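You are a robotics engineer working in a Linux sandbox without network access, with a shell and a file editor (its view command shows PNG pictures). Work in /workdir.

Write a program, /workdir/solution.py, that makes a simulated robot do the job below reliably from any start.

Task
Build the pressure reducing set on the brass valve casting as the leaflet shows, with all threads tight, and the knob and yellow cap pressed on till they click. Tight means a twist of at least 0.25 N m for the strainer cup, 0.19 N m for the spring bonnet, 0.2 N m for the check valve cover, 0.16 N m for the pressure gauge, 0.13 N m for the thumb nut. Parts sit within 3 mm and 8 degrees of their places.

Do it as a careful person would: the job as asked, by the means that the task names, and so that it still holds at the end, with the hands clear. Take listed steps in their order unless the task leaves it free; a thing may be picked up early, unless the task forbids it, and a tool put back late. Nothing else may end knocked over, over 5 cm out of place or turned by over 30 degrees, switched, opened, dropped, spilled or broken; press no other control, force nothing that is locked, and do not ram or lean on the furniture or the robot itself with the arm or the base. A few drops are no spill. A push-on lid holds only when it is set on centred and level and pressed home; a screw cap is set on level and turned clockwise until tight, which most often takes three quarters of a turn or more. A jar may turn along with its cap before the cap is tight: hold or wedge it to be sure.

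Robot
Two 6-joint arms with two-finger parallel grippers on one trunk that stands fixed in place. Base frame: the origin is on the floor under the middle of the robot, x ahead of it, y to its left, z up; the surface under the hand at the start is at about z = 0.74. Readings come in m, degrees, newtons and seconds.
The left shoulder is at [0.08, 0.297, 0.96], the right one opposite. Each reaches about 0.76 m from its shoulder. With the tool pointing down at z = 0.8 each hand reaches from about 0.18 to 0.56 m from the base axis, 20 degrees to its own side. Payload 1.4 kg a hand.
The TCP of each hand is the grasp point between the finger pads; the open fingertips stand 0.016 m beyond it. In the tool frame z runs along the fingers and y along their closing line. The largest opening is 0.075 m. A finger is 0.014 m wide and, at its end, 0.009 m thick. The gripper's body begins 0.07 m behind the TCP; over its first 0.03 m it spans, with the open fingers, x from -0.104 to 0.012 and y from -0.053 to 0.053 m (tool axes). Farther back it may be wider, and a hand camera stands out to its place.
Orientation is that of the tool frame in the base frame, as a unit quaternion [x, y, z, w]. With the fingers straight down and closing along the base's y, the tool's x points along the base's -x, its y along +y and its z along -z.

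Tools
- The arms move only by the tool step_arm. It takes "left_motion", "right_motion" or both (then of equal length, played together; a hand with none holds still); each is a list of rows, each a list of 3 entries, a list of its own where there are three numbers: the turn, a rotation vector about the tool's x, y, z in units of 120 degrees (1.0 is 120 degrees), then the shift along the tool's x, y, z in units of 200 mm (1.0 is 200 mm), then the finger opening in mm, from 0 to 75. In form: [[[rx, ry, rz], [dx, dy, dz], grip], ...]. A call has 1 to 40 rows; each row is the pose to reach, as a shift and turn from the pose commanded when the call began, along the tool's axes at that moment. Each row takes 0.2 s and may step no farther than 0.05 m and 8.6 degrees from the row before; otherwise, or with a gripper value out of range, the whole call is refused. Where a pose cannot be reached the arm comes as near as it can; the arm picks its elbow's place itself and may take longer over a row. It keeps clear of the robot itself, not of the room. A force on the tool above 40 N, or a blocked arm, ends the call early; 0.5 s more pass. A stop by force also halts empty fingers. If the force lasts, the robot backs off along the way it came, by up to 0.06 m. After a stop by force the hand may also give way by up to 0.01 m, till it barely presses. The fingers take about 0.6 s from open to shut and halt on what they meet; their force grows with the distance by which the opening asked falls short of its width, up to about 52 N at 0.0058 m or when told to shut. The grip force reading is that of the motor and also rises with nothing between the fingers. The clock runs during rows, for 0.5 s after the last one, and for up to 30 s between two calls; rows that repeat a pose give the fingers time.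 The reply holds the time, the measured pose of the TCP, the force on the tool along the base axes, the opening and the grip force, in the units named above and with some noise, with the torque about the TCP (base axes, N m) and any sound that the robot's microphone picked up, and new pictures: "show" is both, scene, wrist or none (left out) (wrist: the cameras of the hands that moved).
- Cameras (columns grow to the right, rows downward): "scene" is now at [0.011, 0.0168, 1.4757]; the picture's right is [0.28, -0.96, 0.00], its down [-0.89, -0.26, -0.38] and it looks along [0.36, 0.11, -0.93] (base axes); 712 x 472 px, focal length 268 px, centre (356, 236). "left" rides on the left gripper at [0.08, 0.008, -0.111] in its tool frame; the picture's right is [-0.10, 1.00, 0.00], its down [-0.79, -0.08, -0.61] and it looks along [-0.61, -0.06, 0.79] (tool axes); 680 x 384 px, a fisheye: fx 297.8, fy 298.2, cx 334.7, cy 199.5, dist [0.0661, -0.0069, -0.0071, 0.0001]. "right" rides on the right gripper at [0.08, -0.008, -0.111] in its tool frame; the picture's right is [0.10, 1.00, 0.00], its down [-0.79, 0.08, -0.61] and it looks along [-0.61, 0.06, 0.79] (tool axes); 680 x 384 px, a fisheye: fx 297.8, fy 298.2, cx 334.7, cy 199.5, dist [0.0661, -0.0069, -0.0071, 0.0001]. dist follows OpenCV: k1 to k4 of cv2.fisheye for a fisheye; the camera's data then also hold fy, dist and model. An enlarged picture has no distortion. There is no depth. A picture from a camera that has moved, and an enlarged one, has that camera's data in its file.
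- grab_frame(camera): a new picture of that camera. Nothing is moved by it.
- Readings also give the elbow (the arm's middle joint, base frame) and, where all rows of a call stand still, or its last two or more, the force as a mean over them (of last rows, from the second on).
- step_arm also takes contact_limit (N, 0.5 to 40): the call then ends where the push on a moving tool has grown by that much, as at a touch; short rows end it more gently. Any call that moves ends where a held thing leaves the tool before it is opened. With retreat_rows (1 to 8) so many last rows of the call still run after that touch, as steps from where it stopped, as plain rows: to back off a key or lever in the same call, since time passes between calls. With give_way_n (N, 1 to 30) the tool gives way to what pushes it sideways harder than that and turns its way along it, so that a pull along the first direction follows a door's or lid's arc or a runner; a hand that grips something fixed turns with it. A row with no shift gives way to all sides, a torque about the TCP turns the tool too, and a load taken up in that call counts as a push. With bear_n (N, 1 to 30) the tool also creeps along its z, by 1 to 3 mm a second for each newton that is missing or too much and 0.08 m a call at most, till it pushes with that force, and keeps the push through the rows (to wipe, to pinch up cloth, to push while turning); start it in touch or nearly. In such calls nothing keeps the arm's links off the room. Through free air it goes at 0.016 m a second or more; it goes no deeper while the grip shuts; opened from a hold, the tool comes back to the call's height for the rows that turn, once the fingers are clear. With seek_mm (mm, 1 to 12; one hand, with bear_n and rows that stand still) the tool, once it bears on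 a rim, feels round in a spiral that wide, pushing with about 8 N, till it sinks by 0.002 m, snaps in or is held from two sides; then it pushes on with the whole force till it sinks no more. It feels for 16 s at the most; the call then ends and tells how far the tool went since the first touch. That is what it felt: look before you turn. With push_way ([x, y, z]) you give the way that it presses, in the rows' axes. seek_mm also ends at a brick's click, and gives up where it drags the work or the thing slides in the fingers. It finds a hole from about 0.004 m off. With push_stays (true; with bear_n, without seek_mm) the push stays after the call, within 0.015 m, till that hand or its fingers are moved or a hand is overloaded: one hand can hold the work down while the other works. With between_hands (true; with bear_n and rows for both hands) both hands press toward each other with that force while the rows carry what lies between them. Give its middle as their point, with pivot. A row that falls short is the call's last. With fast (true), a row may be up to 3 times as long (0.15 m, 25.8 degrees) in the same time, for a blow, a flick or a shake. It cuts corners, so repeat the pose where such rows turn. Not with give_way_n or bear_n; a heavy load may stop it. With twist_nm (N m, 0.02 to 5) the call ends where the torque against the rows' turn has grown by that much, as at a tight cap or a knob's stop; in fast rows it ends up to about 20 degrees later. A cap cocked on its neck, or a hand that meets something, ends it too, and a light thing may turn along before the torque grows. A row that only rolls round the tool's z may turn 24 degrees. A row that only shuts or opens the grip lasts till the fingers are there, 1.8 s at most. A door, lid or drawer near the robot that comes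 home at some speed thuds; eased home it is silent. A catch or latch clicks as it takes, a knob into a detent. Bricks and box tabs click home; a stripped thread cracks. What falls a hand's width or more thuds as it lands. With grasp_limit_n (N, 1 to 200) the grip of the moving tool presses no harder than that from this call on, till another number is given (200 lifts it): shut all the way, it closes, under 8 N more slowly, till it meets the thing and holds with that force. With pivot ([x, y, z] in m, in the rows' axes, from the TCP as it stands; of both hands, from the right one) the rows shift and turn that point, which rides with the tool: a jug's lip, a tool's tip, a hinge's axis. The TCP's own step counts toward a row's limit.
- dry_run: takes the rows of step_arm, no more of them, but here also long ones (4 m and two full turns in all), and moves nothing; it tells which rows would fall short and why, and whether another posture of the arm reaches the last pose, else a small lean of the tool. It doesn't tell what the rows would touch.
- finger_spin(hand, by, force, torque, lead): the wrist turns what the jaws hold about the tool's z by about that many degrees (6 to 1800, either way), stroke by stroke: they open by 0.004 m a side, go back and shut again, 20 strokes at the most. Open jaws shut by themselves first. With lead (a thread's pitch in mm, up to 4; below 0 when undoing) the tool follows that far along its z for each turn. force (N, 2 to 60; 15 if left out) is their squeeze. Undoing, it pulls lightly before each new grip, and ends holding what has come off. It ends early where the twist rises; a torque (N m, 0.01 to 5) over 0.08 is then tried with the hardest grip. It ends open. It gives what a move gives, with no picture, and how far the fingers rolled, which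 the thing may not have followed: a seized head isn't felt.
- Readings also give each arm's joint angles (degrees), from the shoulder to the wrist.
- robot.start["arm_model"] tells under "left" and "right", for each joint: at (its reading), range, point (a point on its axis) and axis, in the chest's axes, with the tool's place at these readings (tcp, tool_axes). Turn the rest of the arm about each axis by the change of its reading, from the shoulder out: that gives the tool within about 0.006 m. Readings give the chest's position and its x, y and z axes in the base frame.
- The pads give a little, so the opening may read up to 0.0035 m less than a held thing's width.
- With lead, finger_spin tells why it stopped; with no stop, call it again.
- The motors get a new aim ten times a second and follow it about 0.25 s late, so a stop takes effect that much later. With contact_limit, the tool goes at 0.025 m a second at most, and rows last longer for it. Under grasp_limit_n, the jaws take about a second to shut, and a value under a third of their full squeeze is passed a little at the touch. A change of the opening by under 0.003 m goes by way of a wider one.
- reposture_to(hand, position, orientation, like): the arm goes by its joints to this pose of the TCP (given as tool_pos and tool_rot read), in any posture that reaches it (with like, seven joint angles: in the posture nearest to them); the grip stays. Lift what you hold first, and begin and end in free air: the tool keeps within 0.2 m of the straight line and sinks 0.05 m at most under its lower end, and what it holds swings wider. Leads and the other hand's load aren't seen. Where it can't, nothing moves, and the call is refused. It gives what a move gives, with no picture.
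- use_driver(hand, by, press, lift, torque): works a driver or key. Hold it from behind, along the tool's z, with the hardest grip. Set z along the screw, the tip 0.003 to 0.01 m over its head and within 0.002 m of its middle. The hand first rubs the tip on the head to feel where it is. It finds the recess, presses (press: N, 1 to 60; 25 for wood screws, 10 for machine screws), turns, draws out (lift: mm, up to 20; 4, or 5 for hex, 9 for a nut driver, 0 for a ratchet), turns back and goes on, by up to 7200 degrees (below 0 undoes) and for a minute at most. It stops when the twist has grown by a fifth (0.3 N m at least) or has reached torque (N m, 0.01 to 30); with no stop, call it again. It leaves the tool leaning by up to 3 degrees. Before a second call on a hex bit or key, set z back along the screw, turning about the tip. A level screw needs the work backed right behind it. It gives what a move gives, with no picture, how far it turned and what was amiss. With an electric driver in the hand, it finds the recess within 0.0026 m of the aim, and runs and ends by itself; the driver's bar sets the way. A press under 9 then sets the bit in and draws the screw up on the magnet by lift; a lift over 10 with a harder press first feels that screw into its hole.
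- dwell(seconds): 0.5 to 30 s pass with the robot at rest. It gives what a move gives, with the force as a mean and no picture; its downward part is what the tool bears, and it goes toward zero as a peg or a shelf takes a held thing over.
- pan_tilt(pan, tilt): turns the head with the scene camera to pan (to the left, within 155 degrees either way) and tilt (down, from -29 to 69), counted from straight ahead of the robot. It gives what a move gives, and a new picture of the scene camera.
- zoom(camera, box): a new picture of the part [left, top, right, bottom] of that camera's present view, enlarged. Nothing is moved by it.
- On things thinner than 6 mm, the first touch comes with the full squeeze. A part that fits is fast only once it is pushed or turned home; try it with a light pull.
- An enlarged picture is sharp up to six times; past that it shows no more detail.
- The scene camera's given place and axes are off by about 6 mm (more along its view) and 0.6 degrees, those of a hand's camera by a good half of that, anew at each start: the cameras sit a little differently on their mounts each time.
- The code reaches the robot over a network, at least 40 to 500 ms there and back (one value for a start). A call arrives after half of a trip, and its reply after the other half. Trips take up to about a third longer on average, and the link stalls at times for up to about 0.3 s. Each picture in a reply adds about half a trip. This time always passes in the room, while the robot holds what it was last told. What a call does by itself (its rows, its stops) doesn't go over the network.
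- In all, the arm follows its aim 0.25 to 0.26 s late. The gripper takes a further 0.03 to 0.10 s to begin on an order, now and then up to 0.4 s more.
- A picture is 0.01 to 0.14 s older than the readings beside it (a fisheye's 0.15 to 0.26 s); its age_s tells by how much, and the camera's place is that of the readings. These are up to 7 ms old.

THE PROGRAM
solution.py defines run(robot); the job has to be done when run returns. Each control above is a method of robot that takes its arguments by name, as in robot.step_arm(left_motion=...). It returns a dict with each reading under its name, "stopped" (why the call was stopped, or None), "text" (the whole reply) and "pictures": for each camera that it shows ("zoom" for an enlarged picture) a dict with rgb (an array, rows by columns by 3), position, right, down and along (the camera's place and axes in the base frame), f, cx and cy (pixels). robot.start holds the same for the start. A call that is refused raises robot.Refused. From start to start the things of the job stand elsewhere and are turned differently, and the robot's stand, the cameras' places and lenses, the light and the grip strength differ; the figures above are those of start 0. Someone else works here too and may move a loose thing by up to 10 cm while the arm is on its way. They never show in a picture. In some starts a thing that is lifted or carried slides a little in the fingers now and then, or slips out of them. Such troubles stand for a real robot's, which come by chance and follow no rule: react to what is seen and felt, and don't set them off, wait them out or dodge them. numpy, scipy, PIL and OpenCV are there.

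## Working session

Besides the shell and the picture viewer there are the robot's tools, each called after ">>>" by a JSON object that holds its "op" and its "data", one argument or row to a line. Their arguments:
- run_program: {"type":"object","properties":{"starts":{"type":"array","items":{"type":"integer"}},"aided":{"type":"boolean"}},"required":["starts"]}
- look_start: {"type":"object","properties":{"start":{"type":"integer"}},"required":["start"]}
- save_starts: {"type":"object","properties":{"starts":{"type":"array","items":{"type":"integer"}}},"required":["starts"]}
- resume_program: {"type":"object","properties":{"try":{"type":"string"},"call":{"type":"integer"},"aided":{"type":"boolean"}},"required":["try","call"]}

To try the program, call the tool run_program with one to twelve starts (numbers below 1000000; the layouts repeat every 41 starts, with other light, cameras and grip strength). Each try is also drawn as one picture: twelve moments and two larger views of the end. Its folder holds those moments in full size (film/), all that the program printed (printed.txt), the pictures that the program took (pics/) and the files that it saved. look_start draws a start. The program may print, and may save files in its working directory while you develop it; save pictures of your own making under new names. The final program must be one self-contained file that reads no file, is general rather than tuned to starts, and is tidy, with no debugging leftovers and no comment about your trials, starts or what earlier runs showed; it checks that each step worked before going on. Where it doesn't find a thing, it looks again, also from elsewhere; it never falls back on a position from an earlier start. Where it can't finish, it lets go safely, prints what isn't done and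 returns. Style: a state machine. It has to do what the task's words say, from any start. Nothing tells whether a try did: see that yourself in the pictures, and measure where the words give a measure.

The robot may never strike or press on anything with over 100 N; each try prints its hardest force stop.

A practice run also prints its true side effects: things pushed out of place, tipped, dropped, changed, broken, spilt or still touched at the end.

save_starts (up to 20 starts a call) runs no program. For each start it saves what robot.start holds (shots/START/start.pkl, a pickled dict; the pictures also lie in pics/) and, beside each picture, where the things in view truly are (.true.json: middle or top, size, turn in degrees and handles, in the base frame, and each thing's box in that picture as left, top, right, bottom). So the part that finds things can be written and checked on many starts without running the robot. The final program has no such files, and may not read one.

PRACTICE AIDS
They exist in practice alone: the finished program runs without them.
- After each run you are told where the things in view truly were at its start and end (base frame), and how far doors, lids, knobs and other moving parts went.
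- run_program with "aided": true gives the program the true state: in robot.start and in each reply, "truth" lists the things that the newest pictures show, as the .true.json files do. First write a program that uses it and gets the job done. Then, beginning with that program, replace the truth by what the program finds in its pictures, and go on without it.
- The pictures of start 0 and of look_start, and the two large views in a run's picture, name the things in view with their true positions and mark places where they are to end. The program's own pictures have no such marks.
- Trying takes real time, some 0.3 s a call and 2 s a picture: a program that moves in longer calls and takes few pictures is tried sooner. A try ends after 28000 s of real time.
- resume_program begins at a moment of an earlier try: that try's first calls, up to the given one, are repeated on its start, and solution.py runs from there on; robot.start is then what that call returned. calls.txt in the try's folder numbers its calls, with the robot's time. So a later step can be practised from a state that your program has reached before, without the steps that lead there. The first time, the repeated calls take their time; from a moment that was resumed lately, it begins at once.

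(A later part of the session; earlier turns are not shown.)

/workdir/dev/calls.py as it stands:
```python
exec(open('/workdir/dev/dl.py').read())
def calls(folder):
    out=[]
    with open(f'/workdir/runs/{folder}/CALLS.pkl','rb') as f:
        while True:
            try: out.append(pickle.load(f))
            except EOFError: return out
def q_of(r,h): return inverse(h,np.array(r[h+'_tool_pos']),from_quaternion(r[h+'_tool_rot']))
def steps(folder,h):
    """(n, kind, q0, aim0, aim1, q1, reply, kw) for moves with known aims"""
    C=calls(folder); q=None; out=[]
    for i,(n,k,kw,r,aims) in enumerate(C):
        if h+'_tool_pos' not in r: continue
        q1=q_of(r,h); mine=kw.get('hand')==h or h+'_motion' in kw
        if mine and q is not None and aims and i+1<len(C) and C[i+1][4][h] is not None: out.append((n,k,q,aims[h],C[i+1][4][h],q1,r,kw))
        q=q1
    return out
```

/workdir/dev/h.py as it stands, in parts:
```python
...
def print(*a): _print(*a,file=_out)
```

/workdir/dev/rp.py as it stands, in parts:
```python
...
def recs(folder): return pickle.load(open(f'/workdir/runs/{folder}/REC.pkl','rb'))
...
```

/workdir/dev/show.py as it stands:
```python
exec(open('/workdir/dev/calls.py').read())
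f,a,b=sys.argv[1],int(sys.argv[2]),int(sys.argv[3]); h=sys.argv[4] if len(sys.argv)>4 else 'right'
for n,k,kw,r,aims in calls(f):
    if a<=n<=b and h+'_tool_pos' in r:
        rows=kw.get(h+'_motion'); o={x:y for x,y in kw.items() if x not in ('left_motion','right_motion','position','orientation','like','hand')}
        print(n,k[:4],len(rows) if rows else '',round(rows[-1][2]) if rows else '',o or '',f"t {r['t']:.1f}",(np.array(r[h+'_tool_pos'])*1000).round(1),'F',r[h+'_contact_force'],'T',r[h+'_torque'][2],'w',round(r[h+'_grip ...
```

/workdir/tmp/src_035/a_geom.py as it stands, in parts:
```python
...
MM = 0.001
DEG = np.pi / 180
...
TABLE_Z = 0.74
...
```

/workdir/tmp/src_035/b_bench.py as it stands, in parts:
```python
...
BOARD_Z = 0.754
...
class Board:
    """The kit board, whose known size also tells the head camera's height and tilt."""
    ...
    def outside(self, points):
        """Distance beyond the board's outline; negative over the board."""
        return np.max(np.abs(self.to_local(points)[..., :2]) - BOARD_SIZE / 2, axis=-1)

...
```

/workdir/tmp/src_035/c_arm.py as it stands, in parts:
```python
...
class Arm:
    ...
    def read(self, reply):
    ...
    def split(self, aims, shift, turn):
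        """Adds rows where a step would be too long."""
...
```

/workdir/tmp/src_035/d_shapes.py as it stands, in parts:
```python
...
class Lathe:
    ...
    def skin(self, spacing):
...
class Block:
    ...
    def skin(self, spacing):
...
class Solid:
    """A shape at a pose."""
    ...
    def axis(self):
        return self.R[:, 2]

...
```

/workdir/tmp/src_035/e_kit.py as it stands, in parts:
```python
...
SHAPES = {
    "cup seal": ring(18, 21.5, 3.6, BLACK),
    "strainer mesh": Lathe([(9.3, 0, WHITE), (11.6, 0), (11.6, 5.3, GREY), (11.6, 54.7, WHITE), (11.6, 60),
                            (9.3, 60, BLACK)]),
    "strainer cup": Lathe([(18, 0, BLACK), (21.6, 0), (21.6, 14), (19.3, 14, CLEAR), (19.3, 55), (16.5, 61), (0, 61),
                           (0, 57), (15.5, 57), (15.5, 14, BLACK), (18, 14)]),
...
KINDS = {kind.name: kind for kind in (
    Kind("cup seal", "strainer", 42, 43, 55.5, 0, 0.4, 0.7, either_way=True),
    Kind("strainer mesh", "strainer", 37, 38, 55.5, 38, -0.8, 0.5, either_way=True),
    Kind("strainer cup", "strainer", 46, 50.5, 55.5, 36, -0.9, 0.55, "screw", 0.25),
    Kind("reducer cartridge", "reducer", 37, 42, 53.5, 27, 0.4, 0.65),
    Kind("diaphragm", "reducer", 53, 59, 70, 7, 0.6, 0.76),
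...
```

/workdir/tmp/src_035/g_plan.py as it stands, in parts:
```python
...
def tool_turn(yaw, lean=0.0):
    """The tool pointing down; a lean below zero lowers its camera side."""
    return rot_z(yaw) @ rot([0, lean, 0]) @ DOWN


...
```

```bash
cd /workdir && cat > tmp/a10.py <<'EOF'
import glob,re,sys
for d in sorted(glob.glob(f'runs/{sys.argv[1]}_start*')):
    kind=None; print('##',d[5:])
    for l in open(d+'/OUT.txt'):
        if l.startswith('=='): kind=l[3:].split(' t ')[0].split()[-1]
        if 'fasten' in l and kind not in('knob','cap'):
            t=re.findall(r'\[ ([-\d ]*)\](True|False) (-?\d+)',l)
            print('  ',kind,l.split()[1],' | '.join(' '.join(a.split()[-7:])+f' {b[0]} {c}' for a,b,c in t[-2:]),l.strip().split(']')[-2].split('[')[-1])
EOF
python3 tmp/a10.py 035 | cut -c1-130; cat > tmp/a9.py <<'EOF'
exec(open('/workdir/dev/off.py').read())
for f in sorted(glob.glob('runs/03[235]_start*')):
    f=f[5:]
    for r in recs(f):
        if r['tag']=='look' and r['kind'] in r['loose']:
            s=Solid(SHAPES[r['kind']],*r['loose'][r['kind']]); z=s.skin(1.5*MM)[0][:,2].min(); b=Board(*r['board'])
            fl=BOARD_Z if b.outside(s.middle)<0 else TABLE_Z
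            if z<fl-0.45*MM and s.axis[2]>.99: print(f,r['n'],r['kind'],round((z-fl)*1000,2),'was',round((r['was'][0][2]-fl)*1000,2))
EOF
python3 tmp/a9.py | head -30; grep -n "def crowding" -A14 src/*.py | sed -n 1,20p
```

```text
## 035_start50
   cup True 10 8 3 9 12 5 6 F 1061 | 34 38 36 46 47 51 51 T 1091  2.2 -4.  45.4
   bonnet True 34 38 40 40 34 52 80 T 1074  3.6 -0.9 51. 
   cover True 9 11 11 4 6 10 7 F 1064 | 23 30 33 33 35 50 53 T 1090  0.8 -0.1 51.5
   gauge True 30 33 33 33 35 32 33 F 1083 | 20 45 54 T 1084  0.9 -0.4 38.9
   nut True 4 6 9 7 6 6 13 F 2238 | 28 30 34 34 37 36 42 T 2269  2.1  0.  55.2
## 035_start51
   cup False 9 9 6 7 11 7 8 F 1060 | -1 2 1 11 8 4 -4 F 1106  0.8  0.7 44.8
   cup True 11 31 31 40 46 48 55 T 1112  0.4 -0.3 45.9
   bonnet True 36 39 34 36 36 37 51 T 1079  2.  -0.1 52.6
   cover True 17 29 22 29 27 27 23 F 1092 | 2 20 38 44 52 T 1095 -0.4  0.5 51.1
   gauge True 33 36 30 34 34 45 67 T 1081  0.3 -2.  39.6
   nut True 5 5 8 7 9 6 11 F 2187 | 35 36 35 32 38 36 42 T 2242  1.  -0.1 54.9
## 035_start53
   cup True 12 13 12 8 11 6 10 F 1060 | 28 36 38 40 42 53 63 T 1087  1.5  1.9 46.2
   bonnet True 38 39 40 39 45 42 70 T 1080  1.9 -0.9 53.2
   cover True 4 4 5 7 5 1 5 F 1060 | 30 32 32 32 41 49 52 T 1086 -0.1 -0.6 52.1
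   gauge True 26 30 29 28 23 23 21 F 1074 | 19 30 34 31 35 63 T 1079 -0.2 -2.2 39.9
   nut True 7 8 11 8 9 12 10 F 2143 | 29 31 34 35 36 38 42 T 2185  0.5  0.2 54.3
## 035_start54
   cup True 11 7 13 8 9 4 6 F 1061 | 28 31 38 42 43 49 53 T 1088  1.6 -4.4 46.7
   bonnet True 31 33 35 30 33 29 31 F 1083 | 20 27 15 39 38 48 59 T 1092  2.9 -3.9 51.9
   cover True 16 13 18 20 25 27 34 F 1088 | 30 36 34 41 43 47 57 T 1099 -0.4 -0.9 50.5
   gauge True 32 36 35 39 35 37 46 T 1085  1.8  2.8 37.1
   nut True 1 -1 3 8 1 1 4 F 2122 | 30 27 36 30 34 38 39 T 2175  1.4  0.9 52. 
## 035_start55
   cup True 37 47 38 44 40 48 42 F 1153 | 42 41 42 45 48 50 47 T 1163  -1.9 -10.   41.4
   bonnet True 37 37 41 37 31 38 51 T 1078  2.7  1.4 52.3
   cover True 9 11 8 6 11 7 18 F 1089 | 13 19 27 37 42 48 53 T 1118 -0.6 -2.3 49.9
   gauge True 30 32 34 37 34 43 51 T 1082  1.2  0.5 37.3
   nut False 18 26 21 23 26 18 1 F 2182 | 8 13 13 6 8 13 13 F 2233 -2.9  6.5 56.5
   nut True 34 36 34 38 35 40 42 T 2270  0.8  1.9 53.2
## 035_start56
   cup True 10 10 17 11 12 6 6 F 1084 | 32 44 43 43 49 49 53 T 1092  1.4 -4.  44.6
   bonnet True 3 5 7 4 16 10 15 F 1061 | 41 40 42 44 36 42 46 T 1083  2.  -4.2 52. 
   cover True 10 12 9 10 9 11 12 F 1063 | 24 27 37 38 40 44 51 T 1091 -0.1 -1.5 49.7
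   gauge False  -1.1 -7.7 44.4
   gauge False  -1.  -1.8 42.6
   gauge True 9 6 12 12 8 9 8 F 1356 | 32 36 39 32 37 39 52 T 1388  2.2  0.8 38.4
   nut True 2 -1 4 1 0 2 -1 F 2132 | 30 33 35 33 37 34 42 T 2194  1.9  1.8 54.9
## 035_start57
   cup True 46 45 38 37 35 45 34 F 1101 | 29 48 53 T 1102  1.8 -1.8 45.3
   bonnet True 36 38 42 44 42 44 45 T 1079  3.  -0.5 53. 
   cover True 8 9 13 10 9 10 10 F 1061 | 11 17 28 32 35 47 54 T 1111  2.4  0.9 47.6
   gauge True 34 38 39 36 36 35 62 T 1078  1.2 -2.5 38.7
   nut True 14 8 -6 2 20 28 29 F 2243 | 17 27 39 34 35 46 T 2248  2.3 -1.2 51.8
## 035_start59
   cup True 33 30 40 45 38 43 49 F 1111 | 28 38 39 37 49 50 52 T 1120  8.4 -0.7 44.7
   bonnet True 41 36 36 40 37 39 49 T 1078 -1.1  3.  51.1
   cover True 13 11 7 11 5 7 9 F 1088 | 23 25 32 35 40 44 50 T 1106  0.3  1.8 49.7
   gauge True 12 13 11 9 11 8 13 F 1060 | 34 38 34 36 35 40 61 T 1082 -1.2 -0.2 38.1
   nut True 5 7 6 6 6 8 6 F 2194 | 34 33 34 36 38 36 45 T 2230  1.   4.7 53.2
## 035_start60
   cup True 8 11 10 10 10 12 10 F 1059 | 43 43 45 40 43 38 42 T 1108  1.8 -4.8 41.6
   bonnet True 36 43 39 42 40 42 51 T 1076  1.5  1.4 52.9
   cover True 7 8 12 8 10 12 12 F 1060 | 22 26 35 35 32 44 48 T 1089  0.6 -0.4 55.6
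   gauge True 16 13 21 24 25 26 29 F 1066 | 19 30 27 21 31 46 47 T 1080  0.7 -1.2 38.2
   nut True 8 8 7 7 10 11 15 F 2143 | 31 31 33 35 34 36 41 T 2193  0.4 -2.  53.5
## 035_start62
   cup True 10 10 16 10 12 14 12 F 1062 | 24 27 33 40 39 49 53 T 1089  4.1 -0.  43.9
   bonnet True 38 43 40 43 39 43 56 T 1078  2.1 -1.1 51.2
   cover True 5 5 3 2 1 -3 0 F 1052 | 26 32 33 41 39 48 56 T 1101  2.8  1.8 50.2
   gauge True 7 7 9 7 9 8 13 F 1052 | 31 37 33 35 36 40 48 T 1079  1.2 -2.6 38. 
   nut True 6 7 3 2 8 3 7 F 2140 | 19 24 21 21 29 37 43 T 2174  3.4  1.6 53.8
## 035_start63
   cup True 12 10 12 11 4 11 9 F 1061 | 25 34 35 41 46 46 56 T 1085  0.7  3.7 45.2
   bonnet True 42 39 39 40 42 38 53 T 1081  3.1 -0.4 52.4
   cover True 5 10 9 11 9 9 4 F 1092 | 12 27 38 47 50 T 1095  0.5 -0.6 51.2
   gauge True 5 7 6 6 9 8 7 F 1049 | 34 34 37 35 36 37 52 T 1079  0.8 -1.7 39.1
   nut True 31 25 24 21 23 25 15 F 2172 | 25 20 28 33 37 37 44 T 2195  2.3  3.5 52.9
## 035_start84
   cup True 10 11 10 9 8 9 10 F 1061 | 29 34 35 41 42 50 56 T 1091  2.4  3.2 45. 
   bonnet True 37 40 44 39 40 41 60 T 1078  0.8 -1.9 52.2
   cover True 11 12 8 8 15 12 7 F 1061 | 29 31 34 38 43 45 48 T 1090  0.5  0.6 51.7
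   gauge True 32 32 32 37 29 39 44 T 1080 -1.8 -4.8 39.3
   nut False  -0.7  0.1 61.5
032_start31 698 spring bonnet -0.48 was -1.0
032_start31 986 check valve cover -0.95 was -1.0
032_start31 1443 thumb nut -0.98 was -1.0
032_start32 487 slip ring -0.76 was -1.0
032_start32 599 coil spring -1.0 was 12.19
032_start32 609 coil spring -1.04 was -1.0
032_start32 648 spring plate -1.0 was -1.0
032_start32 662 spring plate -0.88 was 18.0
032_start32 668 spring plate -0.87 was -0.88
032_start33 290 strainer cup -1.0 was 0.0
032_start33 295 strainer cup -0.86 was -1.0
032_start33 409 reducer cartridge -0.99 was -1.0
032_start33 781 spring bonnet -0.57 was -1.0
032_start33 1032 check valve -1.03 was -1.0
032_start33 1291 pressure gauge -0.81 was -1.0
032_start34 840 spring bonnet -0.49 was -1.0
032_start35 636 slip ring -0.95 was 0.0
032_start35 642 slip ring -0.65 was -0.95
032_start35 756 spring plate -0.96 was -1.0
032_start35 1759 thumb nut -0.98 was -1.0
032_start36 189 strainer cup -0.84 was -1.0
032_start36 319 reducer cartridge -0.99 was -1.0
032_start36 909 check valve -1.0 was -1.0
032_start37 145 strainer mesh -1.01 was 0.0
032_start37 190 strainer cup -0.85 was -1.0
032_start37 429 slip ring -0.72 was -1.0
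032_start37 493 coil spring -1.1 was -1.0
032_start37 596 spring bonnet -0.69 was -1.0
032_start38 190 strainer cup -0.85 was -1.0
032_start38 292 reducer cartridge -0.98 was -1.0
src/g_plan.py:67:    def crowding(self, points):
src/g_plan.py-68-        """The cost of a cloud's nearness to things; endless where it would touch them."""
src/g_plan.py-69-        cost = np.inf
src/g_plan.py-70-        for margin, lower in zip(self.MARGINS, (6, 2.5, 0.6, 0)):
src/g_plan.py-71-            if self.overlap(points, margin) > 0.6 * MM:
src/g_plan.py-72-                break
src/g_plan.py-73-            cost = lower
src/g_plan.py-74-        return cost
src/g_plan.py-75-
src/g_plan.py-76-
src/g_plan.py-77-def best_first(nodes, limit=40.0):
src/g_plan.py-78-    """Yields options by rising cost from (cost, node) pairs.
src/g_plan.py-79-
src/g_plan.py-80-    A node that can be called is only worked out when its turn comes; it gives more such pairs,
src/g_plan.py-81-    whose costs add to its own.
--
src/g_plan.py:278:    def crowding(p, R):
src/g_plan.py-279-        yield 2 * terrain.crowding(placed(cloud, p, R)), Stance(arm, p, R, width, min(width + 12, OPEN))
src/g_plan.py-280-
src/g_plan.py-281-    for cost, spot in spots[arm.hand]:
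```

```bash
cd /workdir && grep -n "BOARD_Z\b" src/*.py | head -30; sed -n '/    def rested/,/^    def [a-z_]*(self/p;/    def stand/,/^$/p' src/i_find.py | head -40; grep -n "def " src/i_find.py
```

```text
src/b_bench.py:6:BOARD_Z = 0.754
src/b_bench.py:40:        self.centre, self.yaw = at_height(centre, BOARD_Z), yaw
src/b_bench.py:76:    grid = plane_grid(MAP_ORIGIN, np.array(MAP_SHAPE) // 2, step, BOARD_Z)
src/b_bench.py:95:            line[:, 2] = TABLE_Z - BOARD_Z
src/i_find.py:154:        self.per_mm = view.f[0] / (view.p[2] - BOARD_Z) * MM
src/i_find.py:157:        nearer = (view.p[2] - BOARD_Z) / (view.p[2] - TABLE_Z)
src/i_find.py:245:        points = points[points[:, 2] < low + BOARD_Z - TABLE_Z]
src/i_find.py:246:        heights = TABLE_Z - low + np.linspace(0, BOARD_Z - TABLE_Z, 15)
src/i_find.py:249:        sunk = np.max(np.minimum(BOARD_Z - cloud[..., 2], -self.board.outside(cloud)), 1)
src/j_scene.py:28:                              np.where(outside < 0, BOARD_Z, TABLE_Z)).astype(np.float32)
src/j_scene.py:126:        on_peg = kind.name in SOCKETS and part.axis[2] > 0.99 and part.p[2] > BOARD_Z + 4 * MM
src/j_scene.py:185:                       for mask in (self.flat, ~grow(taken, 3) & (self.floor < BOARD_Z + MM)))
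src/j_scene.py:214:        return [name for name, skin in skins.items() if skin[:, 2].min() < BOARD_Z - 4 * MM
src/k_hands.py:132:            point = at_height(board.to_world([x, y, 0]), BOARD_Z)
    def rested(self, shape, R, pixel):
        """The shape at rest on the bench, with its middle showing at this pixel."""
        middle = ball_of(shape)[0]
        points = (skin_of(shape, 3 * MM)[0] - middle) @ R.T
        low = points[:, 2].min()
        points = points[points[:, 2] < low + BOARD_Z - TABLE_Z]
        heights = TABLE_Z - low + np.linspace(0, BOARD_Z - TABLE_Z, 15)
        middles = self.view.on_plane(pixel, heights[:, None])
        cloud = middles[:, None] + points
        sunk = np.max(np.minimum(BOARD_Z - cloud[..., 2], -self.board.outside(cloud)), 1)
        return Solid(shape, middles[np.argmax(sunk < np.where(heights < heights[-1], 1.5 * MM, 1))] - R @ middle, R)

    def climb(self, shape, R, pixel, free=False):
29:def mat_colour(view):
37:def plan_view(wide, tiles, low, high, z, step):
67:def hues(rgb):
72:def grain(hue, on_board, pace):
82:def likelihood(hue, material):
91:def aspect(shape, distance, polar, around):
105:def seen_from(solid, eye):
117:def tipped(tilts):
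124:def rests(kind):
137:    def __init__(self, solid, values, shown, worth, edge):
152:    def __init__(self, view, board):
166:    def weigh_colours(self, on_board, beyond):
180:    def weigh_edges(self, board_rim):
184:        def slopes(strip):
195:    def blank(self, mask):
198:    def claim(self, solid):
213:    def marks(self, solid):
221:    def values(self, pixels, layers):
225:    def judge(self, solid):
230:    def slide(self, solid, reach, step):
240:    def rested(self, shape, R, pixel):
252:    def climb(self, shape, R, pixel, free=False):
268:    def sweep(self, shape, turns, pixel, reach, count):
277:    def search(self, kind, pixel, reach):
295:    def either_end(self, kind, seen):
303:    def proposals(self, kind, tried):
319:    def find(self, kinds, least):
335:    def match(self, layer, boxes, degrees):
343:    def find_leaflet(self):
349:    def find_casting(self, shape):
354:    def follow(self, solid, reach):
358:    def confirm(self, solid, reach=4):
```

```bash
cd /workdir && sed -n '/== pressure gauge/,/== stop lever/p' runs/035_start56/OUT.txt | cut -c1-220; python3 dev/show.py 035_start56 1466 1528 right | cut -c1-150 | grep -v -E "dwel" | awk 'NR<14 || NR>40'
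```

```text
== pressure gauge t 1726
  look r pressure gauge mat 1 c0.82 s0.82 [0.92] moved [-0.31  0.74  0.29] tilt 0 None n 1418
    closed at [-0.63 -0.69 -0.57]
  pick r pressure gauge c 1.0 lean 0 at [0.37 0.  ] w 41/39.3 ok True t 1740
    yaw 105 span -40 30 d 478
    held [0.9, 0.9, 0.42] d [ 0.14  0.12 -0.  ] axis [-0.1  -1.01]
    port mat 1 [0.64] moved [ 0.1  -0.12] 0.2
    enter True L[ 0.5  0.1 54.3] S[-0.7  0.4 43.2]  start 44 n 1442
    fasten False -26 39! 26 69 69 69 70 70 70 70 70 70 [-1.1 -7.7 44.4] F 1
!! fit the pressure gauge slipped out of the fingers t 1874 n 1527 None
Setback in fit: the pressure gauge slipped out of the fingers
SURVEY t 1890 missing [] casting [ 494.32 -254.15] 90 sh 0.46 tilted {} mem 361
    yaw 105 span -155 35 d 465
    port mat 1 [0.77] moved [-0.33  0.  ] 0.5
    SEEN dz 2.5 tilt 0 sh 0.93 TRUE None  t 1906 n 1555
    RETAKE
    closed at [-0.4  -0.06 -0.85]
    fasten False 78 112 [-1.  -1.8 42.6] F 3
!! revisit the pressure gauge slipped out of the fingers t 1946 n 1586 None
Setback in revisit: the pressure gauge slipped out of the fingers
SURVEY t 1963 missing [] casting [ 486.53 -242.28] 98 sh 0.51 tilted {} mem 367
    yaw 90 span -130 50 d 447
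    port mat 1 [0.68] moved [-0.23  0.62] -0.1
    SEEN dz 2.6 tilt 0 sh 0.95 TRUE None  t 1977 n 1615
    RETAKE
    closed at [-0.24  0.01 -0.75]
    fasten True 127 [ 3 8 10 12 6 5 9 9 9 13 6 7 12 14 11 ]False 1063 [ 9 10 8 10 11 9 6 9 7 13 6 9 6 7 6 ]False 1117 [ 7 7 6 8 8 10 9 7 9 10 7 7 5 9 4 ]False 1171 [ 9 9 7 11 9 10 7 12 10 9 7 9 9 9 7 ]False 1224 [ 6 8 8 
    port mat 1 [0.71] moved [1.76 0.17] -0.6
    SEEN dz 0.1 tilt 0 sh 0.94 TRUE None  t 2188 n 1783
== stop lever t 2188
1466 step 1 0  t 1786.2 [ 511.6 -156.5  825.7] F [-2.1, -2.6, -0.9] T 0.07 w 39.2 59.3 roll -113.6  
1467 step 10 0 {'twist_nm': 0.24} t 1788.9 [ 503.4 -161.5  820.6] F [9.7, 2.4, -0.2] T 0.08 w 39.2 58.8 roll -45.3  
1468 step 1 49  t 1789.9 [ 511.4 -159.2  823.6] F [2.3, 0.4, 0.3] T 0.03 w 49.6 0.0 roll -44.8  
1469 step 6 49 {'fast': True} t 1791.8 [ 522.5 -154.5  821.8] F [1.7, 1.3, -1.6] T -0.09 w 49.4 0.4 roll -114.5  
1470 repo    t 1792.6 [ 514.3 -155.7  824.3] F [-0.4, -0.5, -2.7] T 0.02 w 49.6 0.1 roll -113.8  
1471 repo    t 1793.4 [ 514.3 -155.2  824.8] F [2.5, 0.1, -1.6] T -0.04 w 49.6 0.0 roll -113.9  
1472 step 1 0  t 1794.9 [ 512.  -156.7  824.6] F [0.6, -0.4, -0.8] T -0.01 w 39.5 59.1 roll -113.9  
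1473 step 10 0 {'twist_nm': 0.24} t 1798.5 [ 512.  -157.6  827.6] F [11.0, 3.4, 2.1] T 0.1 w 39.5 58.7 roll -45.3  
1474 step 1 49  t 1799.6 [ 513.6 -158.   827.2] F [4.8, 1.3, 1.1] T 0.06 w 49.2 0.0 roll -44.8  
1475 step 6 49 {'fast': True} t 1801.4 [ 524.3 -158.1  821.6] F [2.2, -0.3, -2.8] T -0.11 w 49.9 2.5 roll -113.8  
1476 repo    t 1802.3 [ 514.9 -156.7  825.2] F [-6.1, -3.5, -1.6] T 0.03 w 49.3 0.3 roll -114.0  
1477 repo    t 1803.1 [ 514.9 -156.4  825.5] F [0.0, -1.1, -1.1] T -0.01 w 49.6 0.7 roll -114.1  
1478 repo    t 1803.9 [ 514.6 -156.2  825.3] F [2.5, -0.5, 1.4] T 0.04 w 49.6 0.5 roll -114.0  
1506 repo    t 1846.5 [ 515.  -155.4  824.6] F [-1.1, -1.4, -1.6] T -0.07 w 49.3 0.0 roll -114.0  
1507 repo    t 1847.3 [ 515.4 -155.1  825. ] F [7.5, 1.7, 1.1] T -0.01 w 49.3 0.3 roll -114.2  
1508 repo    t 1848.2 [ 514.9 -155.2  823.3] F [4.7, 1.2, -0.6] T -0.03 w 49.3 0.0 roll -114.2  
1509 step 1 0  t 1849.7 [ 510.7 -157.8  823.3] F [4.4, 0.8, -0.2] T 0.02 w 34.7 59.0 roll -114.1  
1510 step 10 0 {'twist_nm': 0.24} t 1853.5 [ 506.4 -161.9  828.5] F [6.9, 4.0, 2.7] T 0.12 w 34.2 56.9 roll -45.4  
1511 step 1 49  t 1855.0 [ 505.4 -161.5  828.2] F [-1.8, 0.2, 0.1] T 0.0 w 49.2 0.1 roll -45.5  
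1512 step 6 49 {'fast': True} t 1857.0 [ 511.9 -158.4  814.5] F [-1.1, 0.3, -3.4] T -0.26 w 49.7 3.0 roll -113.1  
1513 repo    t 1857.9 [ 516.  -154.   825.2] F [-0.6, -1.4, -1.1] T -0.02 w 49.3 0.0 roll -114.0  
1514 repo    t 1858.7 [ 516.1 -153.9  825.3] F [4.9, 2.7, 0.2] T -0.02 w 49.3 0.1 roll -114.1  
1515 repo    t 1859.5 [ 513.7 -153.8  822.6] F [3.7, 1.7, -0.1] T 0.02 w 49.3 0.1 roll -114.1  
1516 repo    t 1860.4 [ 513.9 -154.5  822.5] F [0.6, 0.0, -1.0] T -0.03 w 49.3 0.0 roll -114.1  
1517 repo    t 1861.2 [ 514.1 -155.4  822.4] F [-6.3, -2.2, 0.4] T -0.02 w 49.3 0.1 roll -114.1  
1518 step 1 0  t 1862.7 [ 508.8 -158.   825.4] F [-1.6, 1.0, 0.8] T -0.02 w 33.2 58.7 roll -113.9  
1519 step 10 0 {'twist_nm': 0.24} t 1865.8 [ 490.4 -165.   820.9] F [-7.6, -3.0, -1.3] T 0.06 w 32.5 59.1 roll -45.1  
1520 step 1 49  t 1867.0 [ 504.9 -160.1  826.7] F [-3.8, -2.1, 1.0] T 0.09 w 49.0 0.3 roll -44.7  
1521 step 6 49 {'fast': True} t 1868.9 [ 516.9 -155.6  814.5] F [-2.4, -0.3, -2.3] T -0.26 w 49.6 5.7 roll -112.8  
1522 repo    t 1869.7 [ 507.5 -155.4  820.1] F [-1.1, 0.4, -1.9] T -0.05 w 48.7 0.1 roll -113.8  
1523 repo    t 1870.5 [ 516.4 -152.7  825.5] F [-3.4, -2.0, -0.7] T 0.0 w 48.7 0.0 roll -114.2  
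1524 repo    t 1871.4 [ 519.3 -152.7  825.4] F [4.1, 2.4, -0.1] T -0.02 w 48.7 0.0 roll -114.2  
1525 repo    t 1872.2 [ 517.5 -154.3  825.2] F [3.7, 2.6, 0.0] T 0.05 w 48.6 0.0 roll -114.1  
1526 repo    t 1873.0 [ 517.5 -154.3  825.2] F [3.8, 1.1, 2.2] T 0.0 w 48.6 0.1 roll -114.1  
1527 step 1 0  t 1874.1 [ 513.3 -161.4  825.5] F [3.1, 1.2, 1.0] T 0.03 w 0.0 42.7 roll -113.5  
1528 repo    t 1874.9 [ 513.9 -162.8  825.7] F [0.6, 0.5, 0.2] T -0.01 w 0.0 43.0 roll -113.5  
```

```bash
cd /workdir && cat > tmp/a11.py <<'EOF'
exec(open('/workdir/dev/off.py').read())
import re,collections
T=collections.defaultdict(lambda:collections.defaultdict(list))
for d in sorted(glob.glob('runs/03[1235]_start*')):
    f=d[5:]; R={r['n']:r for r in recs(f) if r['tag']=='look'}; cls=None; yaw=0
    for l in open(d+'/OUT.txt'):
        if l.startswith('  look r'):
            r=R[int(l.split(' n ')[-1])]; cls=None
            if r['kind'] in r['loose']:
                s=Solid(SHAPES[r['kind']],*r['loose'][r['kind']]); z=s.skin(1.5*MM)[0][:,2].min(); b=Board(*r['board'])
                on=b.outside(s.middle)<0; dz=(z-(BOARD_Z if on else TABLE_Z))*1000
                cls='mat' if not on else 'low' if dz<-0.45 else 'board' if dz<1.5 else 'peg'; kind=r['kind']
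        if l.startswith('    yaw'): yaw=float(l.split()[1])*DEG
        if 'enter' in l and cls:
            m=re.findall(r'([SEL])\[([^\]]*)\]',l); ok='enter True' in l; seek=m[-1][0]=='E'
            S=np.array([[float(v) for v in x[1].split()] for x in m if x[0]=='S'][-1]); X=tool_turn(yaw)[:,0]
            T[kind][cls].append((ok and not seek,ok,S@X)); cls=None
for k in KINDS:
    print(f'{k:18s}',f'{KINDS[k].aside*1000:5.1f}',' | '.join(f"{c} n{len(v)} clean {sum(x[0] for x in v)} ok {sum(x[1] for x in v)} x {np.mean([x[2] for x in v if x[0]] or [9]):.2f}" for c,v in sorted(T[k].items())))
for c in ('mat','low','board','peg'):
    v=[x for k in T for x in T[k].get(c,[])]; print(c,len(v),np.mean([x[0] for x in v]).round(2),np.mean([x[1] for x in v]).round(3))
EOF
python3 tmp/a11.py; sed -n 252,293p src/i_find.py
```

```text
cup seal             0.4 board n16 clean 12 ok 12 x 0.13 | mat n31 clean 28 ok 28 x -0.05
strainer mesh       -0.8 board n12 clean 11 ok 11 x -0.27 | low n1 clean 1 ok 1 x -0.46 | mat n34 clean 31 ok 32 x -0.48
strainer cup        -0.9 board n8 clean 8 ok 8 x -0.36 | low n6 clean 3 ok 6 x -0.79 | mat n33 clean 24 ok 33 x -0.20
reducer cartridge    0.4 board n7 clean 7 ok 7 x -0.16 | low n8 clean 7 ok 7 x -0.14 | mat n33 clean 32 ok 33 x -0.05
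diaphragm            0.6 board n11 clean 10 ok 10 x 0.13 | mat n33 clean 32 ok 32 x 0.10 | peg n3 clean 3 ok 3 x 0.13
slip ring            0.6 board n6 clean 5 ok 5 x 0.37 | low n7 clean 4 ok 4 x -0.09 | mat n34 clean 32 ok 32 x 0.07
coil spring         -1.0 board n6 clean 5 ok 6 x 0.34 | low n5 clean 4 ok 5 x 0.49 | mat n36 clean 32 ok 33 x 0.37
spring plate        -0.4 board n7 clean 7 ok 7 x 0.35 | low n6 clean 6 ok 6 x 0.09 | mat n34 clean 34 ok 34 x 0.12
spring bonnet       -0.6 board n8 clean 2 ok 8 x -0.78 | low n3 clean 3 ok 3 x -0.80 | mat n36 clean 27 ok 36 x -0.78
setting knob         0.5 board n1 clean 1 ok 1 x 0.52 | low n3 clean 3 ok 3 x 0.06 | mat n43 clean 43 ok 43 x 0.24
fibre washer         1.1 board n1 clean 1 ok 1 x -0.07 | mat n17 clean 15 ok 15 x 0.23 | peg n28 clean 26 ok 26 x 0.29
check valve          0.8 board n2 clean 2 ok 2 x -0.20 | low n8 clean 8 ok 8 x 0.08 | mat n35 clean 35 ok 35 x 0.19
check valve cover    1.0 board n1 clean 1 ok 1 x -0.17 | low n4 clean 4 ok 4 x -0.27 | mat n41 clean 36 ok 40 x 0.22
test point cap       1.2 board n5 clean 5 ok 5 x 0.25 | low n2 clean 2 ok 2 x -0.36 | mat n39 clean 38 ok 39 x 0.35
pressure gauge       0.3 board n5 clean 4 ok 5 x 0.21 | low n10 clean 8 ok 9 x -0.35 | mat n31 clean 27 ok 30 x 0.22
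stop lever          -0.2 board n9 clean 9 ok 9 x 0.38 | low n1 clean 1 ok 1 x 0.90 | mat n32 clean 32 ok 32 x 0.23 | peg n2 clean 2 ok 2 x 0.25
thumb nut           -0.3 board n3 clean 3 ok 3 x -0.18 | low n6 clean 4 ok 4 x -0.93 | mat n37 clean 26 ok 37 x -0.46
mat 579 0.91 0.974
low 70 0.83 0.9
board 108 0.86 0.935
peg 33 0.94 0.939
    def climb(self, shape, R, pixel, free=False):
        """Shifts a shape and turns it, about the vertical or freely, to where it fits best."""
        score, pixel = self.slide(self.rested(shape, R, pixel), 3, 1)
        turnable = free or not isinstance(shape, Lathe) or abs(R[2, 2]) < 0.99
        step = min(8 * DEG, 5 * MM / ball_of(shape)[1]) if turnable else 0
        while step > 0.8 * MM / ball_of(shape)[1]:
            was = score
            for axis, sign in itertools.product(R.T[:2] if free else [UP], (-1, 1)):
                turned = rot(axis * sign * step) @ R
                other, where = self.slide(self.rested(shape, turned, pixel), 2, 1)
                if other > score:
                    score, pixel, R = other, where, turned
            step *= 0.9 if score > was else 0.5
        score, pixel = self.slide(self.rested(shape, R, pixel), 1, 0.5)
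        return self.judge(self.rested(shape, R, pixel))

    def sweep(self, shape, turns, pixel, reach, count):
        """The few best, and well distinct, among these turns of a shape, each with its pixel."""
        trials = [(*self.slide(self.rested(shape, R, pixel), reach, max(1.5, reach / 6)), R) for R in turns]
        axes, kept = np.s_[:, 2:] if isinstance(shape, Lathe) else np.s_[:], []
        for _, where, R in sorted(trials, key=lambda trial: -trial[0]):
            if len(kept) < count and all(np.abs(R - other)[axes].max() > 0.5 for other, _ in kept):
                kept.append((R, where))
        return kept

    def search(self, kind, pixel, reach):
        """The best fit of a part within so many mm of a pixel; it lies level unless it plainly leans on something."""
        shape = kind.shape
        starts = self.sweep(shape, rests(kind), pixel, reach, 3)
        if kind.round and all(R[2, 2] < 0.99 for R, _ in starts):
            starts += self.sweep(shape, [np.eye(3)], pixel, reach, 1)
        fits = [self.climb(shape, R, where) for R, where in starts]
        level = max(fits, key=lambda seen: seen.score + abs(seen.score) * 0.04 * (seen.solid.axis[2] > 0.99))
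        if not kind.round:
            return level
        pixel, poor = self.view.project(level.solid.middle), level.quality < 0.3 and level.colour > 0.3
        propped = poor or abs(self.board.outside(level.solid.middle)) < kind.diameter / 2 + 8 * MM
        starts = [(level.solid.R, pixel)] + self.sweep(shape, tipped(np.radians([20, 40]) if propped else []), pixel,
                                                       reach if poor else 6, 1 + poor)
        leaning = max((self.climb(shape, R, where, True) for R, where in starts), key=lambda seen: seen.score)
        plain = leaning.score - level.score > abs(level.score) * (0.06 if propped else 0.25)
        return leaning if plain and angle_between(leaning.solid.axis, level.solid.axis) > 8 * DEG else level
```

```bash
cd /workdir && cat > tmp/a12.py <<'EOF'
exec(open('/workdir/dev/dl.py').read())
import re,collections
T=collections.defaultdict(list)
for d in sorted(glob.glob('runs/03[1235]_start*')):
    first=False
    for l in open(d+'/OUT.txt'):
        if l.startswith('=='): kind=l[3:].split(' t ')[0]
        if l.startswith('  pick r'): first=True; tr=0
        if l.startswith('    yaw'): yaw=float(l.split()[1])*DEG
        if 'enter' in l and first:
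            m=re.findall(r'([SEL])\[([^\]]*)\]',l); ok='enter True' in l; seek=m[-1][0]=='E'; R=tool_turn(yaw)
            g=lambda c:np.array([[float(v) for v in x[1].split()] for x in m if x[0]==c][-1])*[1,1,0]@R
            sh=[0,-.9,.9,0,0,0][tr%6]; tr+=1
            T[kind].append((ok and not seek,g('L')[0]-sh,g('L')[1],g('S')[0]-sh,g('S')[1],g('E')[0]-sh if seek and ok else np.nan,tr))
for k in ('thumb nut','cup seal','slip ring','fibre washer','reducer cartridge','strainer cup','spring bonnet'):
    a=np.array(T[k],float); c=a[:,0]>0
    print(k,'clean',c.sum(),a[c,1:5].mean(0).round(2),a[c,1:5].std(0).round(2),'stall',(~c).sum(),a[~c,1:5].mean(0).round(2),'E',np.nanmean(a[:,5]).round(2))
    if k in('thumb nut','fibre washer','cup seal','slip ring'): print('   stall S',[(round(x[3],1),round(x[4],1),int(x[6])) for x in a[~c].tolist()]); print('   later clean',[(round(x[3],1),int(x[6])) for x in a[c].tolist() if x[6]>1])
EOF
python3 tmp/a12.py 2>&1 | grep -v -i warn
```

```text
  print(k,'clean',c.sum(),a[c,1:5].mean(0).round(2),a[c,1:5].std(0).round(2),'stall',(~c).sum(),a[~c,1:5].mean(0).round(2),'E',np.nanmean(a[:,5]).round(2))
thumb nut clean 34 [ 0.06  0.06 -0.5   0.08] [0.41 0.42 0.5  0.38] stall 15 [ 0.22  0.05  0.01 -0.  ] E -1.14
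   stall S [(1.2, -0.1, 1), (0.4, 0.2, 2), (-0.8, -0.5, 1), (0.6, -0.4, 1), (-1.3, 0.8, 1), (-0.1, 0.1, 1), (0.2, 0.6, 1), (-0.2, -0.1, 1), (-0.1, -0.5, 1), (-0.6, 0.1, 1), (0.2, 0.3, 1), (-0.1, -0.3, 1), (0.0, 0.6, 1), (-0.6, -2.1, 1), (1.3, 1.0, 2)]
   later clean [(-0.8, 3)]
cup seal clean 47 [-0.22  0.07 -0.12  0.15] [0.55 0.64 0.52 0.43] stall 14 [0.46 0.03 0.51 0.26] E nan
   stall S [(0.8, 1.7, 1), (0.9, 0.1, 2), (-1.4, -0.3, 1), (-0.2, -0.2, 2), (1.8, 1.5, 1), (1.6, 0.1, 2), (0.9, 0.7, 1), (0.7, -0.7, 2), (0.9, 0.6, 1), (-1.1, -0.8, 2), (0.5, 0.8, 1), (0.7, 0.1, 2), (0.1, 0.3, 1), (1.0, -0.4, 2)]
   later clean [(-0.7, 3), (-0.6, 3), (-0.5, 3), (-0.8, 3), (-1.6, 3), (-0.8, 3), (-0.8, 3)]
slip ring clean 48 [ 0.05  0.01  0.02 -0.11] [0.49 0.34 0.54 0.33] stall 10 [ 0.42  0.02  1.58 -0.9 ] E nan
   stall S [(2.2, -1.6, 1), (1.7, -0.5, 2), (0.6, -0.9, 1), (0.4, 0.2, 1), (0.5, 0.6, 2), (1.7, -1.6, 1), (2.2, -0.9, 2), (2.5, -1.7, 1), (1.7, -0.6, 2), (2.3, -2.0, 1)]
   later clean [(-0.8, 3), (0.4, 2), (-1.3, 3), (-1.4, 2), (-0.4, 3), (-0.2, 3), (0.8, 2)]
fibre washer clean 45 [ 0.07 -0.15  0.3   0.02] [0.38 0.35 0.45 0.4 ] stall 9 [ 0.1   0.01 -0.92 -0.37] E 1.7
   stall S [(1.8, -1.1, 1), (0.3, -1.2, 1), (-1.6, -0.1, 1), (-0.5, -0.4, 2), (-2.2, -0.4, 3), (-1.4, 0.4, 1), (-1.7, 0.0, 2), (-2.1, -0.1, 3), (-0.9, -0.4, 4)]
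   later clean [(1.5, 2), (0.8, 2), (0.4, 4)]
reducer cartridge clean 46 [ 0.02 -0.04 -0.08  0.08] [0.41 0.3  0.44 0.28] stall 7 [ 0.08 -0.09  0.85 -0.12] E 0.6
strainer cup clean 35 [ 0.03  0.01 -0.29  0.09] [0.57 0.24 0.64 0.36] stall 12 [-0.03  0.11  0.05  0.18] E -0.67
spring bonnet clean 32 [-0.01  0.   -0.78  0.11] [0.49 0.38 0.45 0.29] stall 15 [-0.56 -0.13 -0.47 -0.06] E -1.56
```

```bash
cd /workdir && for s in 50 55; do sed -n '/== fibre washer/,/== check valve t/p' runs/035_start$s/OUT.txt | grep -v -E "look|closed|SURVEY|Setback|put|pick" | cut -c1-150; done; sed -n '/== strainer cup/,/== reducer/p' runs/035_start56/OUT.txt | tail -9 | cut -c1-150; for s in 51 55 57 62; do n=$(grep "!! fetch the fingers did not get down" runs/035_start$s/OUT.txt | sed 's/.* n \([0-9]*\).*/\1/' | head -1); grep -B3 "!! fetch the fingers did not get down" runs/035_start$s/OUT.txt | cut -c1-120 | grep -E "look|!!" | tail -2;  python3 dev/show.py 035_start$s $((n-6)) $n | cut -c1-110; done; sed -n '/def approach/,/def stay/p' src/c_arm.py | head -24
```

```text
== fibre washer t 1091
    yaw 110 span -65 20 d 371
    held [0.72, 0.54, 0.33] d [-0.74  0.34  0.  ] axis [-0.27  0.  ]
    port mat 1 [0.67] moved [ 0.49 -0.64] -0.3
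    enter True L[-0.5 -0.2 62.6] S[-0.5 -1.  50.6]  start 50 n 853
    port mat 1 [0.53] moved [0.41 0.75] 0.0
    SEEN None sh 0.53 TRUE None  t 1131 n 863
!! check the fibre washer is not seen to be in its place t 1131 n 863 None
    yaw 55 span -15 80 d 372
    port mat 1 [0.6] moved [0.44 0.35] -0.3
    SEEN dz 0.3 tilt 1 sh 0.81 TRUE None  t 1164 n 892
== check valve t 1164
== fibre washer t 1354
    yaw 45 span -60 25 d 428
    held [0.8, 0.31, 0.28] d [-1.91  0.02  0.  ] axis [0.13 0.1 ]
    port mat 1 [0.58] moved [ 0.14 -0.72] 0.2
    enter True L[ 0.5  0.1 63.1] S[-0.5 -0.1 51.6]  start 50 n 946
    port mat 1 [0.53] moved [0.49 0.52] -0.1
    SEEN None sh 0.55 TRUE None  t 1400 n 956
!! check the fibre washer is not seen to be in its place t 1400 n 956 None
    yaw 45 span -65 25 d 427
    port mat 1 [0.6] moved [0.72 0.31] -0.1
    SEEN dz -0.3 tilt 0 sh 0.95 TRUE None  t 1438 n 985
== check valve t 1438
    port mat 1 f0.09 [0.22, 0.29, 0.27, 0.23, 0.44, 0.41, 0.31, 0.3, 0.38, 0.45] moved [ 3.34 -3.91] -2.1
    SEEN dz 6.2 tilt 1 sh 0.54 TRUE None  t 546 n 420
!! check the strainer cup is not seen to be in its place t 546 n 420 None
Setback in check: the strainer cup is not seen to be in its place
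SURVEY t 562 missing [] casting [ 463.24 -256.54] 68 sh 0.53 tilted {'spring bonnet': 17, 'reducer cartridge': 90} mem 350
    yaw -0 span -125 115 d 382
    port mat 1 f0.56 [0.44, 0.45, 0.3, 0.3, 0.36, 0.34] moved [ 1.63 -0.49] 0.4
    SEEN dz 0.1 tilt 0 sh 0.76 TRUE None  t 576 n 448
== reducer cartridge t 576
  look r check valve cover mat 1 c0.37 s0.61 [0.58] moved [ 2.01  1.8  -1.64] tilt 28 None n 1026
!! fetch the fingers did not get down to the check valve cover t 1508 n 1038 None
1032 step 1 49  t 1498.9 [260.1 -33.7 779.3] F [0.1, 0.2, 1.1] T -0.01 w 49.1 0.1 roll 24.7  
1033 step 1 49  t 1500.3 [260.1 -33.7 779.2] F [0.2, -0.1, 1.5] T 0.0 w 49.1 0.0 roll 24.7  
1034 step 1 49  t 1501.8 [259.9 -33.7 779.1] F [-0.1, -0.1, 1.7] T -0.04 w 49.1 0.1 roll 24.7  
1035 step 1 49  t 1503.2 [259.9 -33.8 779. ] F [0.0, 0.2, 0.4] T 0.01 w 49.1 0.0 roll 24.7  
1036 step 1 49  t 1504.6 [259.9 -33.9 779. ] F [0.0, 0.4, 1.2] T -0.04 w 49.1 0.1 roll 24.7  
1037 step 1 49  t 1506.1 [259.8 -34.  778.9] F [-0.7, 1.1, 1.5] T -0.02 w 49.1 0.1 roll 24.7  
1038 step 1 49  t 1507.5 [259.8 -34.  778.8] F [0.7, -0.2, 1.6] T 0.01 w 49.1 0.1 roll 24.7  
  look l diaphragm mat 1 c0.90 [0.92] moved [-0.38  0.48  0.06] tilt 0 None n 493
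!! fetch the fingers did not get down to the diaphragm t 750 n 500 None
494 repo    t 744.0 [ 439.5 -386.1  853.1] F [1.5, 0.0, -1.8] T -0.02 w 75.1 0.1 roll -0.4  
495 repo    t 745.0 [ 439.6 -386.1  853.2] F [1.6, 0.2, 0.4] T -0.03 w 75.1 0.1 roll -0.4  
496 repo    t 746.0 [ 439.6 -386.1  853.2] F [1.6, 0.1, -0.9] T -0.01 w 75.1 0.0 roll -0.4  
497 repo    t 747.1 [ 439.6 -386.1  853.3] F [1.6, -0.5, -1.3] T 0.0 w 75.1 0.1 roll -0.4  
498 repo    t 748.1 [ 439.6 -386.1  853.3] F [1.0, 0.2, -2.0] T -0.02 w 75.1 0.0 roll -0.4  
499 repo    t 749.1 [ 439.7 -386.1  853.4] F [1.0, -0.1, -1.0] T -0.02 w 75.1 0.0 roll -0.4  
500 repo    t 750.2 [ 439.7 -386.1  853.4] F [0.6, 0.6, -1.3] T 0.0 w 75.1 0.0 roll -0.4  
  look l spring bonnet mat 1 c0.87 s0.87 [0.85] moved [ 0.35  0.37 -0.08] tilt 0 None n 684
!! fetch the fingers did not get down to the spring bonnet t 943 n 692 None
686 step    t 936.9 [ 348.8 -287.5  889.6] F [0.1, 0.4, -1.0] T 0.0 w 75.1 0.1 roll -0.2  
687 repo    t 937.9 [ 348.9 -287.5  889.7] F [0.8, -0.5, -0.9] T -0.02 w 75.1 0.1 roll -0.2  
688 repo    t 938.9 [ 348.9 -287.5  889.7] F [1.0, 0.5, -1.8] T -0.01 w 75.1 0.0 roll -0.2  
689 repo    t 939.8 [ 349.  -287.5  889.8] F [1.1, -0.9, -1.3] T -0.04 w 75.1 0.0 roll -0.2  
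690 repo    t 940.8 [ 349.  -287.5  889.8] F [1.3, -0.3, -2.6] T -0.03 w 75.1 0.1 roll -0.2  
691 repo    t 941.8 [ 349.1 -287.5  889.9] F [1.2, 0.6, -1.8] T 0.02 w 75.1 0.1 roll -0.2  
692 repo    t 942.7 [ 349.1 -287.5  889.9] F [1.3, 0.1, -1.1] T -0.01 w 75.1 0.1 roll -0.2  
  look l pressure gauge mat 1 c0.67 s0.76 [0.87] moved [ 1.16 -0.46  0.33] tilt 0 None n 1305
!! fetch the fingers did not get down to the pressure gauge t 1719 n 1313 None
1307 step    t 1713.6 [ 480.1 -296.   846.5] F [-0.8, -0.3, -1.2] T 0.01 w 74.9 0.1 roll 70.0  
1308 repo    t 1714.5 [ 480.2 -296.   846.6] F [-0.7, 0.2, -1.4] T -0.01 w 74.9 0.0 roll 70.0  
1309 repo    t 1715.4 [ 480.2 -296.   846.6] F [-1.7, -0.3, -1.6] T 0.0 w 74.9 0.0 roll 70.0  
1310 repo    t 1716.3 [ 480.5 -296.   846.5] F [-0.6, -0.3, -1.8] T -0.01 w 74.9 0.1 roll 70.0  
1311 repo    t 1717.2 [ 480.6 -296.   846.6] F [-0.6, 0.1, -2.2] T 0.0 w 74.9 0.0 roll 70.0  
1312 repo    t 1718.1 [ 480.6 -296.1  846.6] F [-0.8, -0.2, -0.6] T 0.02 w 74.9 0.0 roll 70.0  
1313 repo    t 1719.0 [ 480.7 -296.   846.7] F [0.5, -0.2, -2.2] T 0.0 w 74.9 0.1 roll 70.0  
    def approach(self, p, R, within):
        """Creeps to a pose in free air; within is how far off it may stay along each axis, in mm."""
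        goal, miss = p, p - self.pose[0]
        for count in range(5):
            self.creep(self.solve_near(goal, R))
            before, miss = miss, p - self.pose[0]
            if norm(miss / within) < MM:
                break
            overshot = miss @ before < 0
            goal = p - 0.4 * miss if overshot else goal + np.clip(miss, -3 * MM, 3 * MM) / 2 * (count > 0)

    def place_camera(self, view):
        """Gives a picture just taken by this hand's camera its true pose."""
        p, R = self.pose
        return view.posed(p + R @ self.mount_p, R @ forward(self.hand, self.q)[1].T @ view.R)

    def learn(self, guess, view, info):
        """Takes in a picture whose pose was guessed as one thing and found to be another."""
        p, R = self.pose
        turn = view.R @ guess.R.T
        lever = turn @ (p - guess.p)
        carry = np.eye(6)
        carry[:3, 3:] = cross(np.eye(3), lever).T
        self.model.learn(self.q, self.play, view.p + lever, turn @ R, carry @ np.linalg.inv(info) @ carry.T)
```

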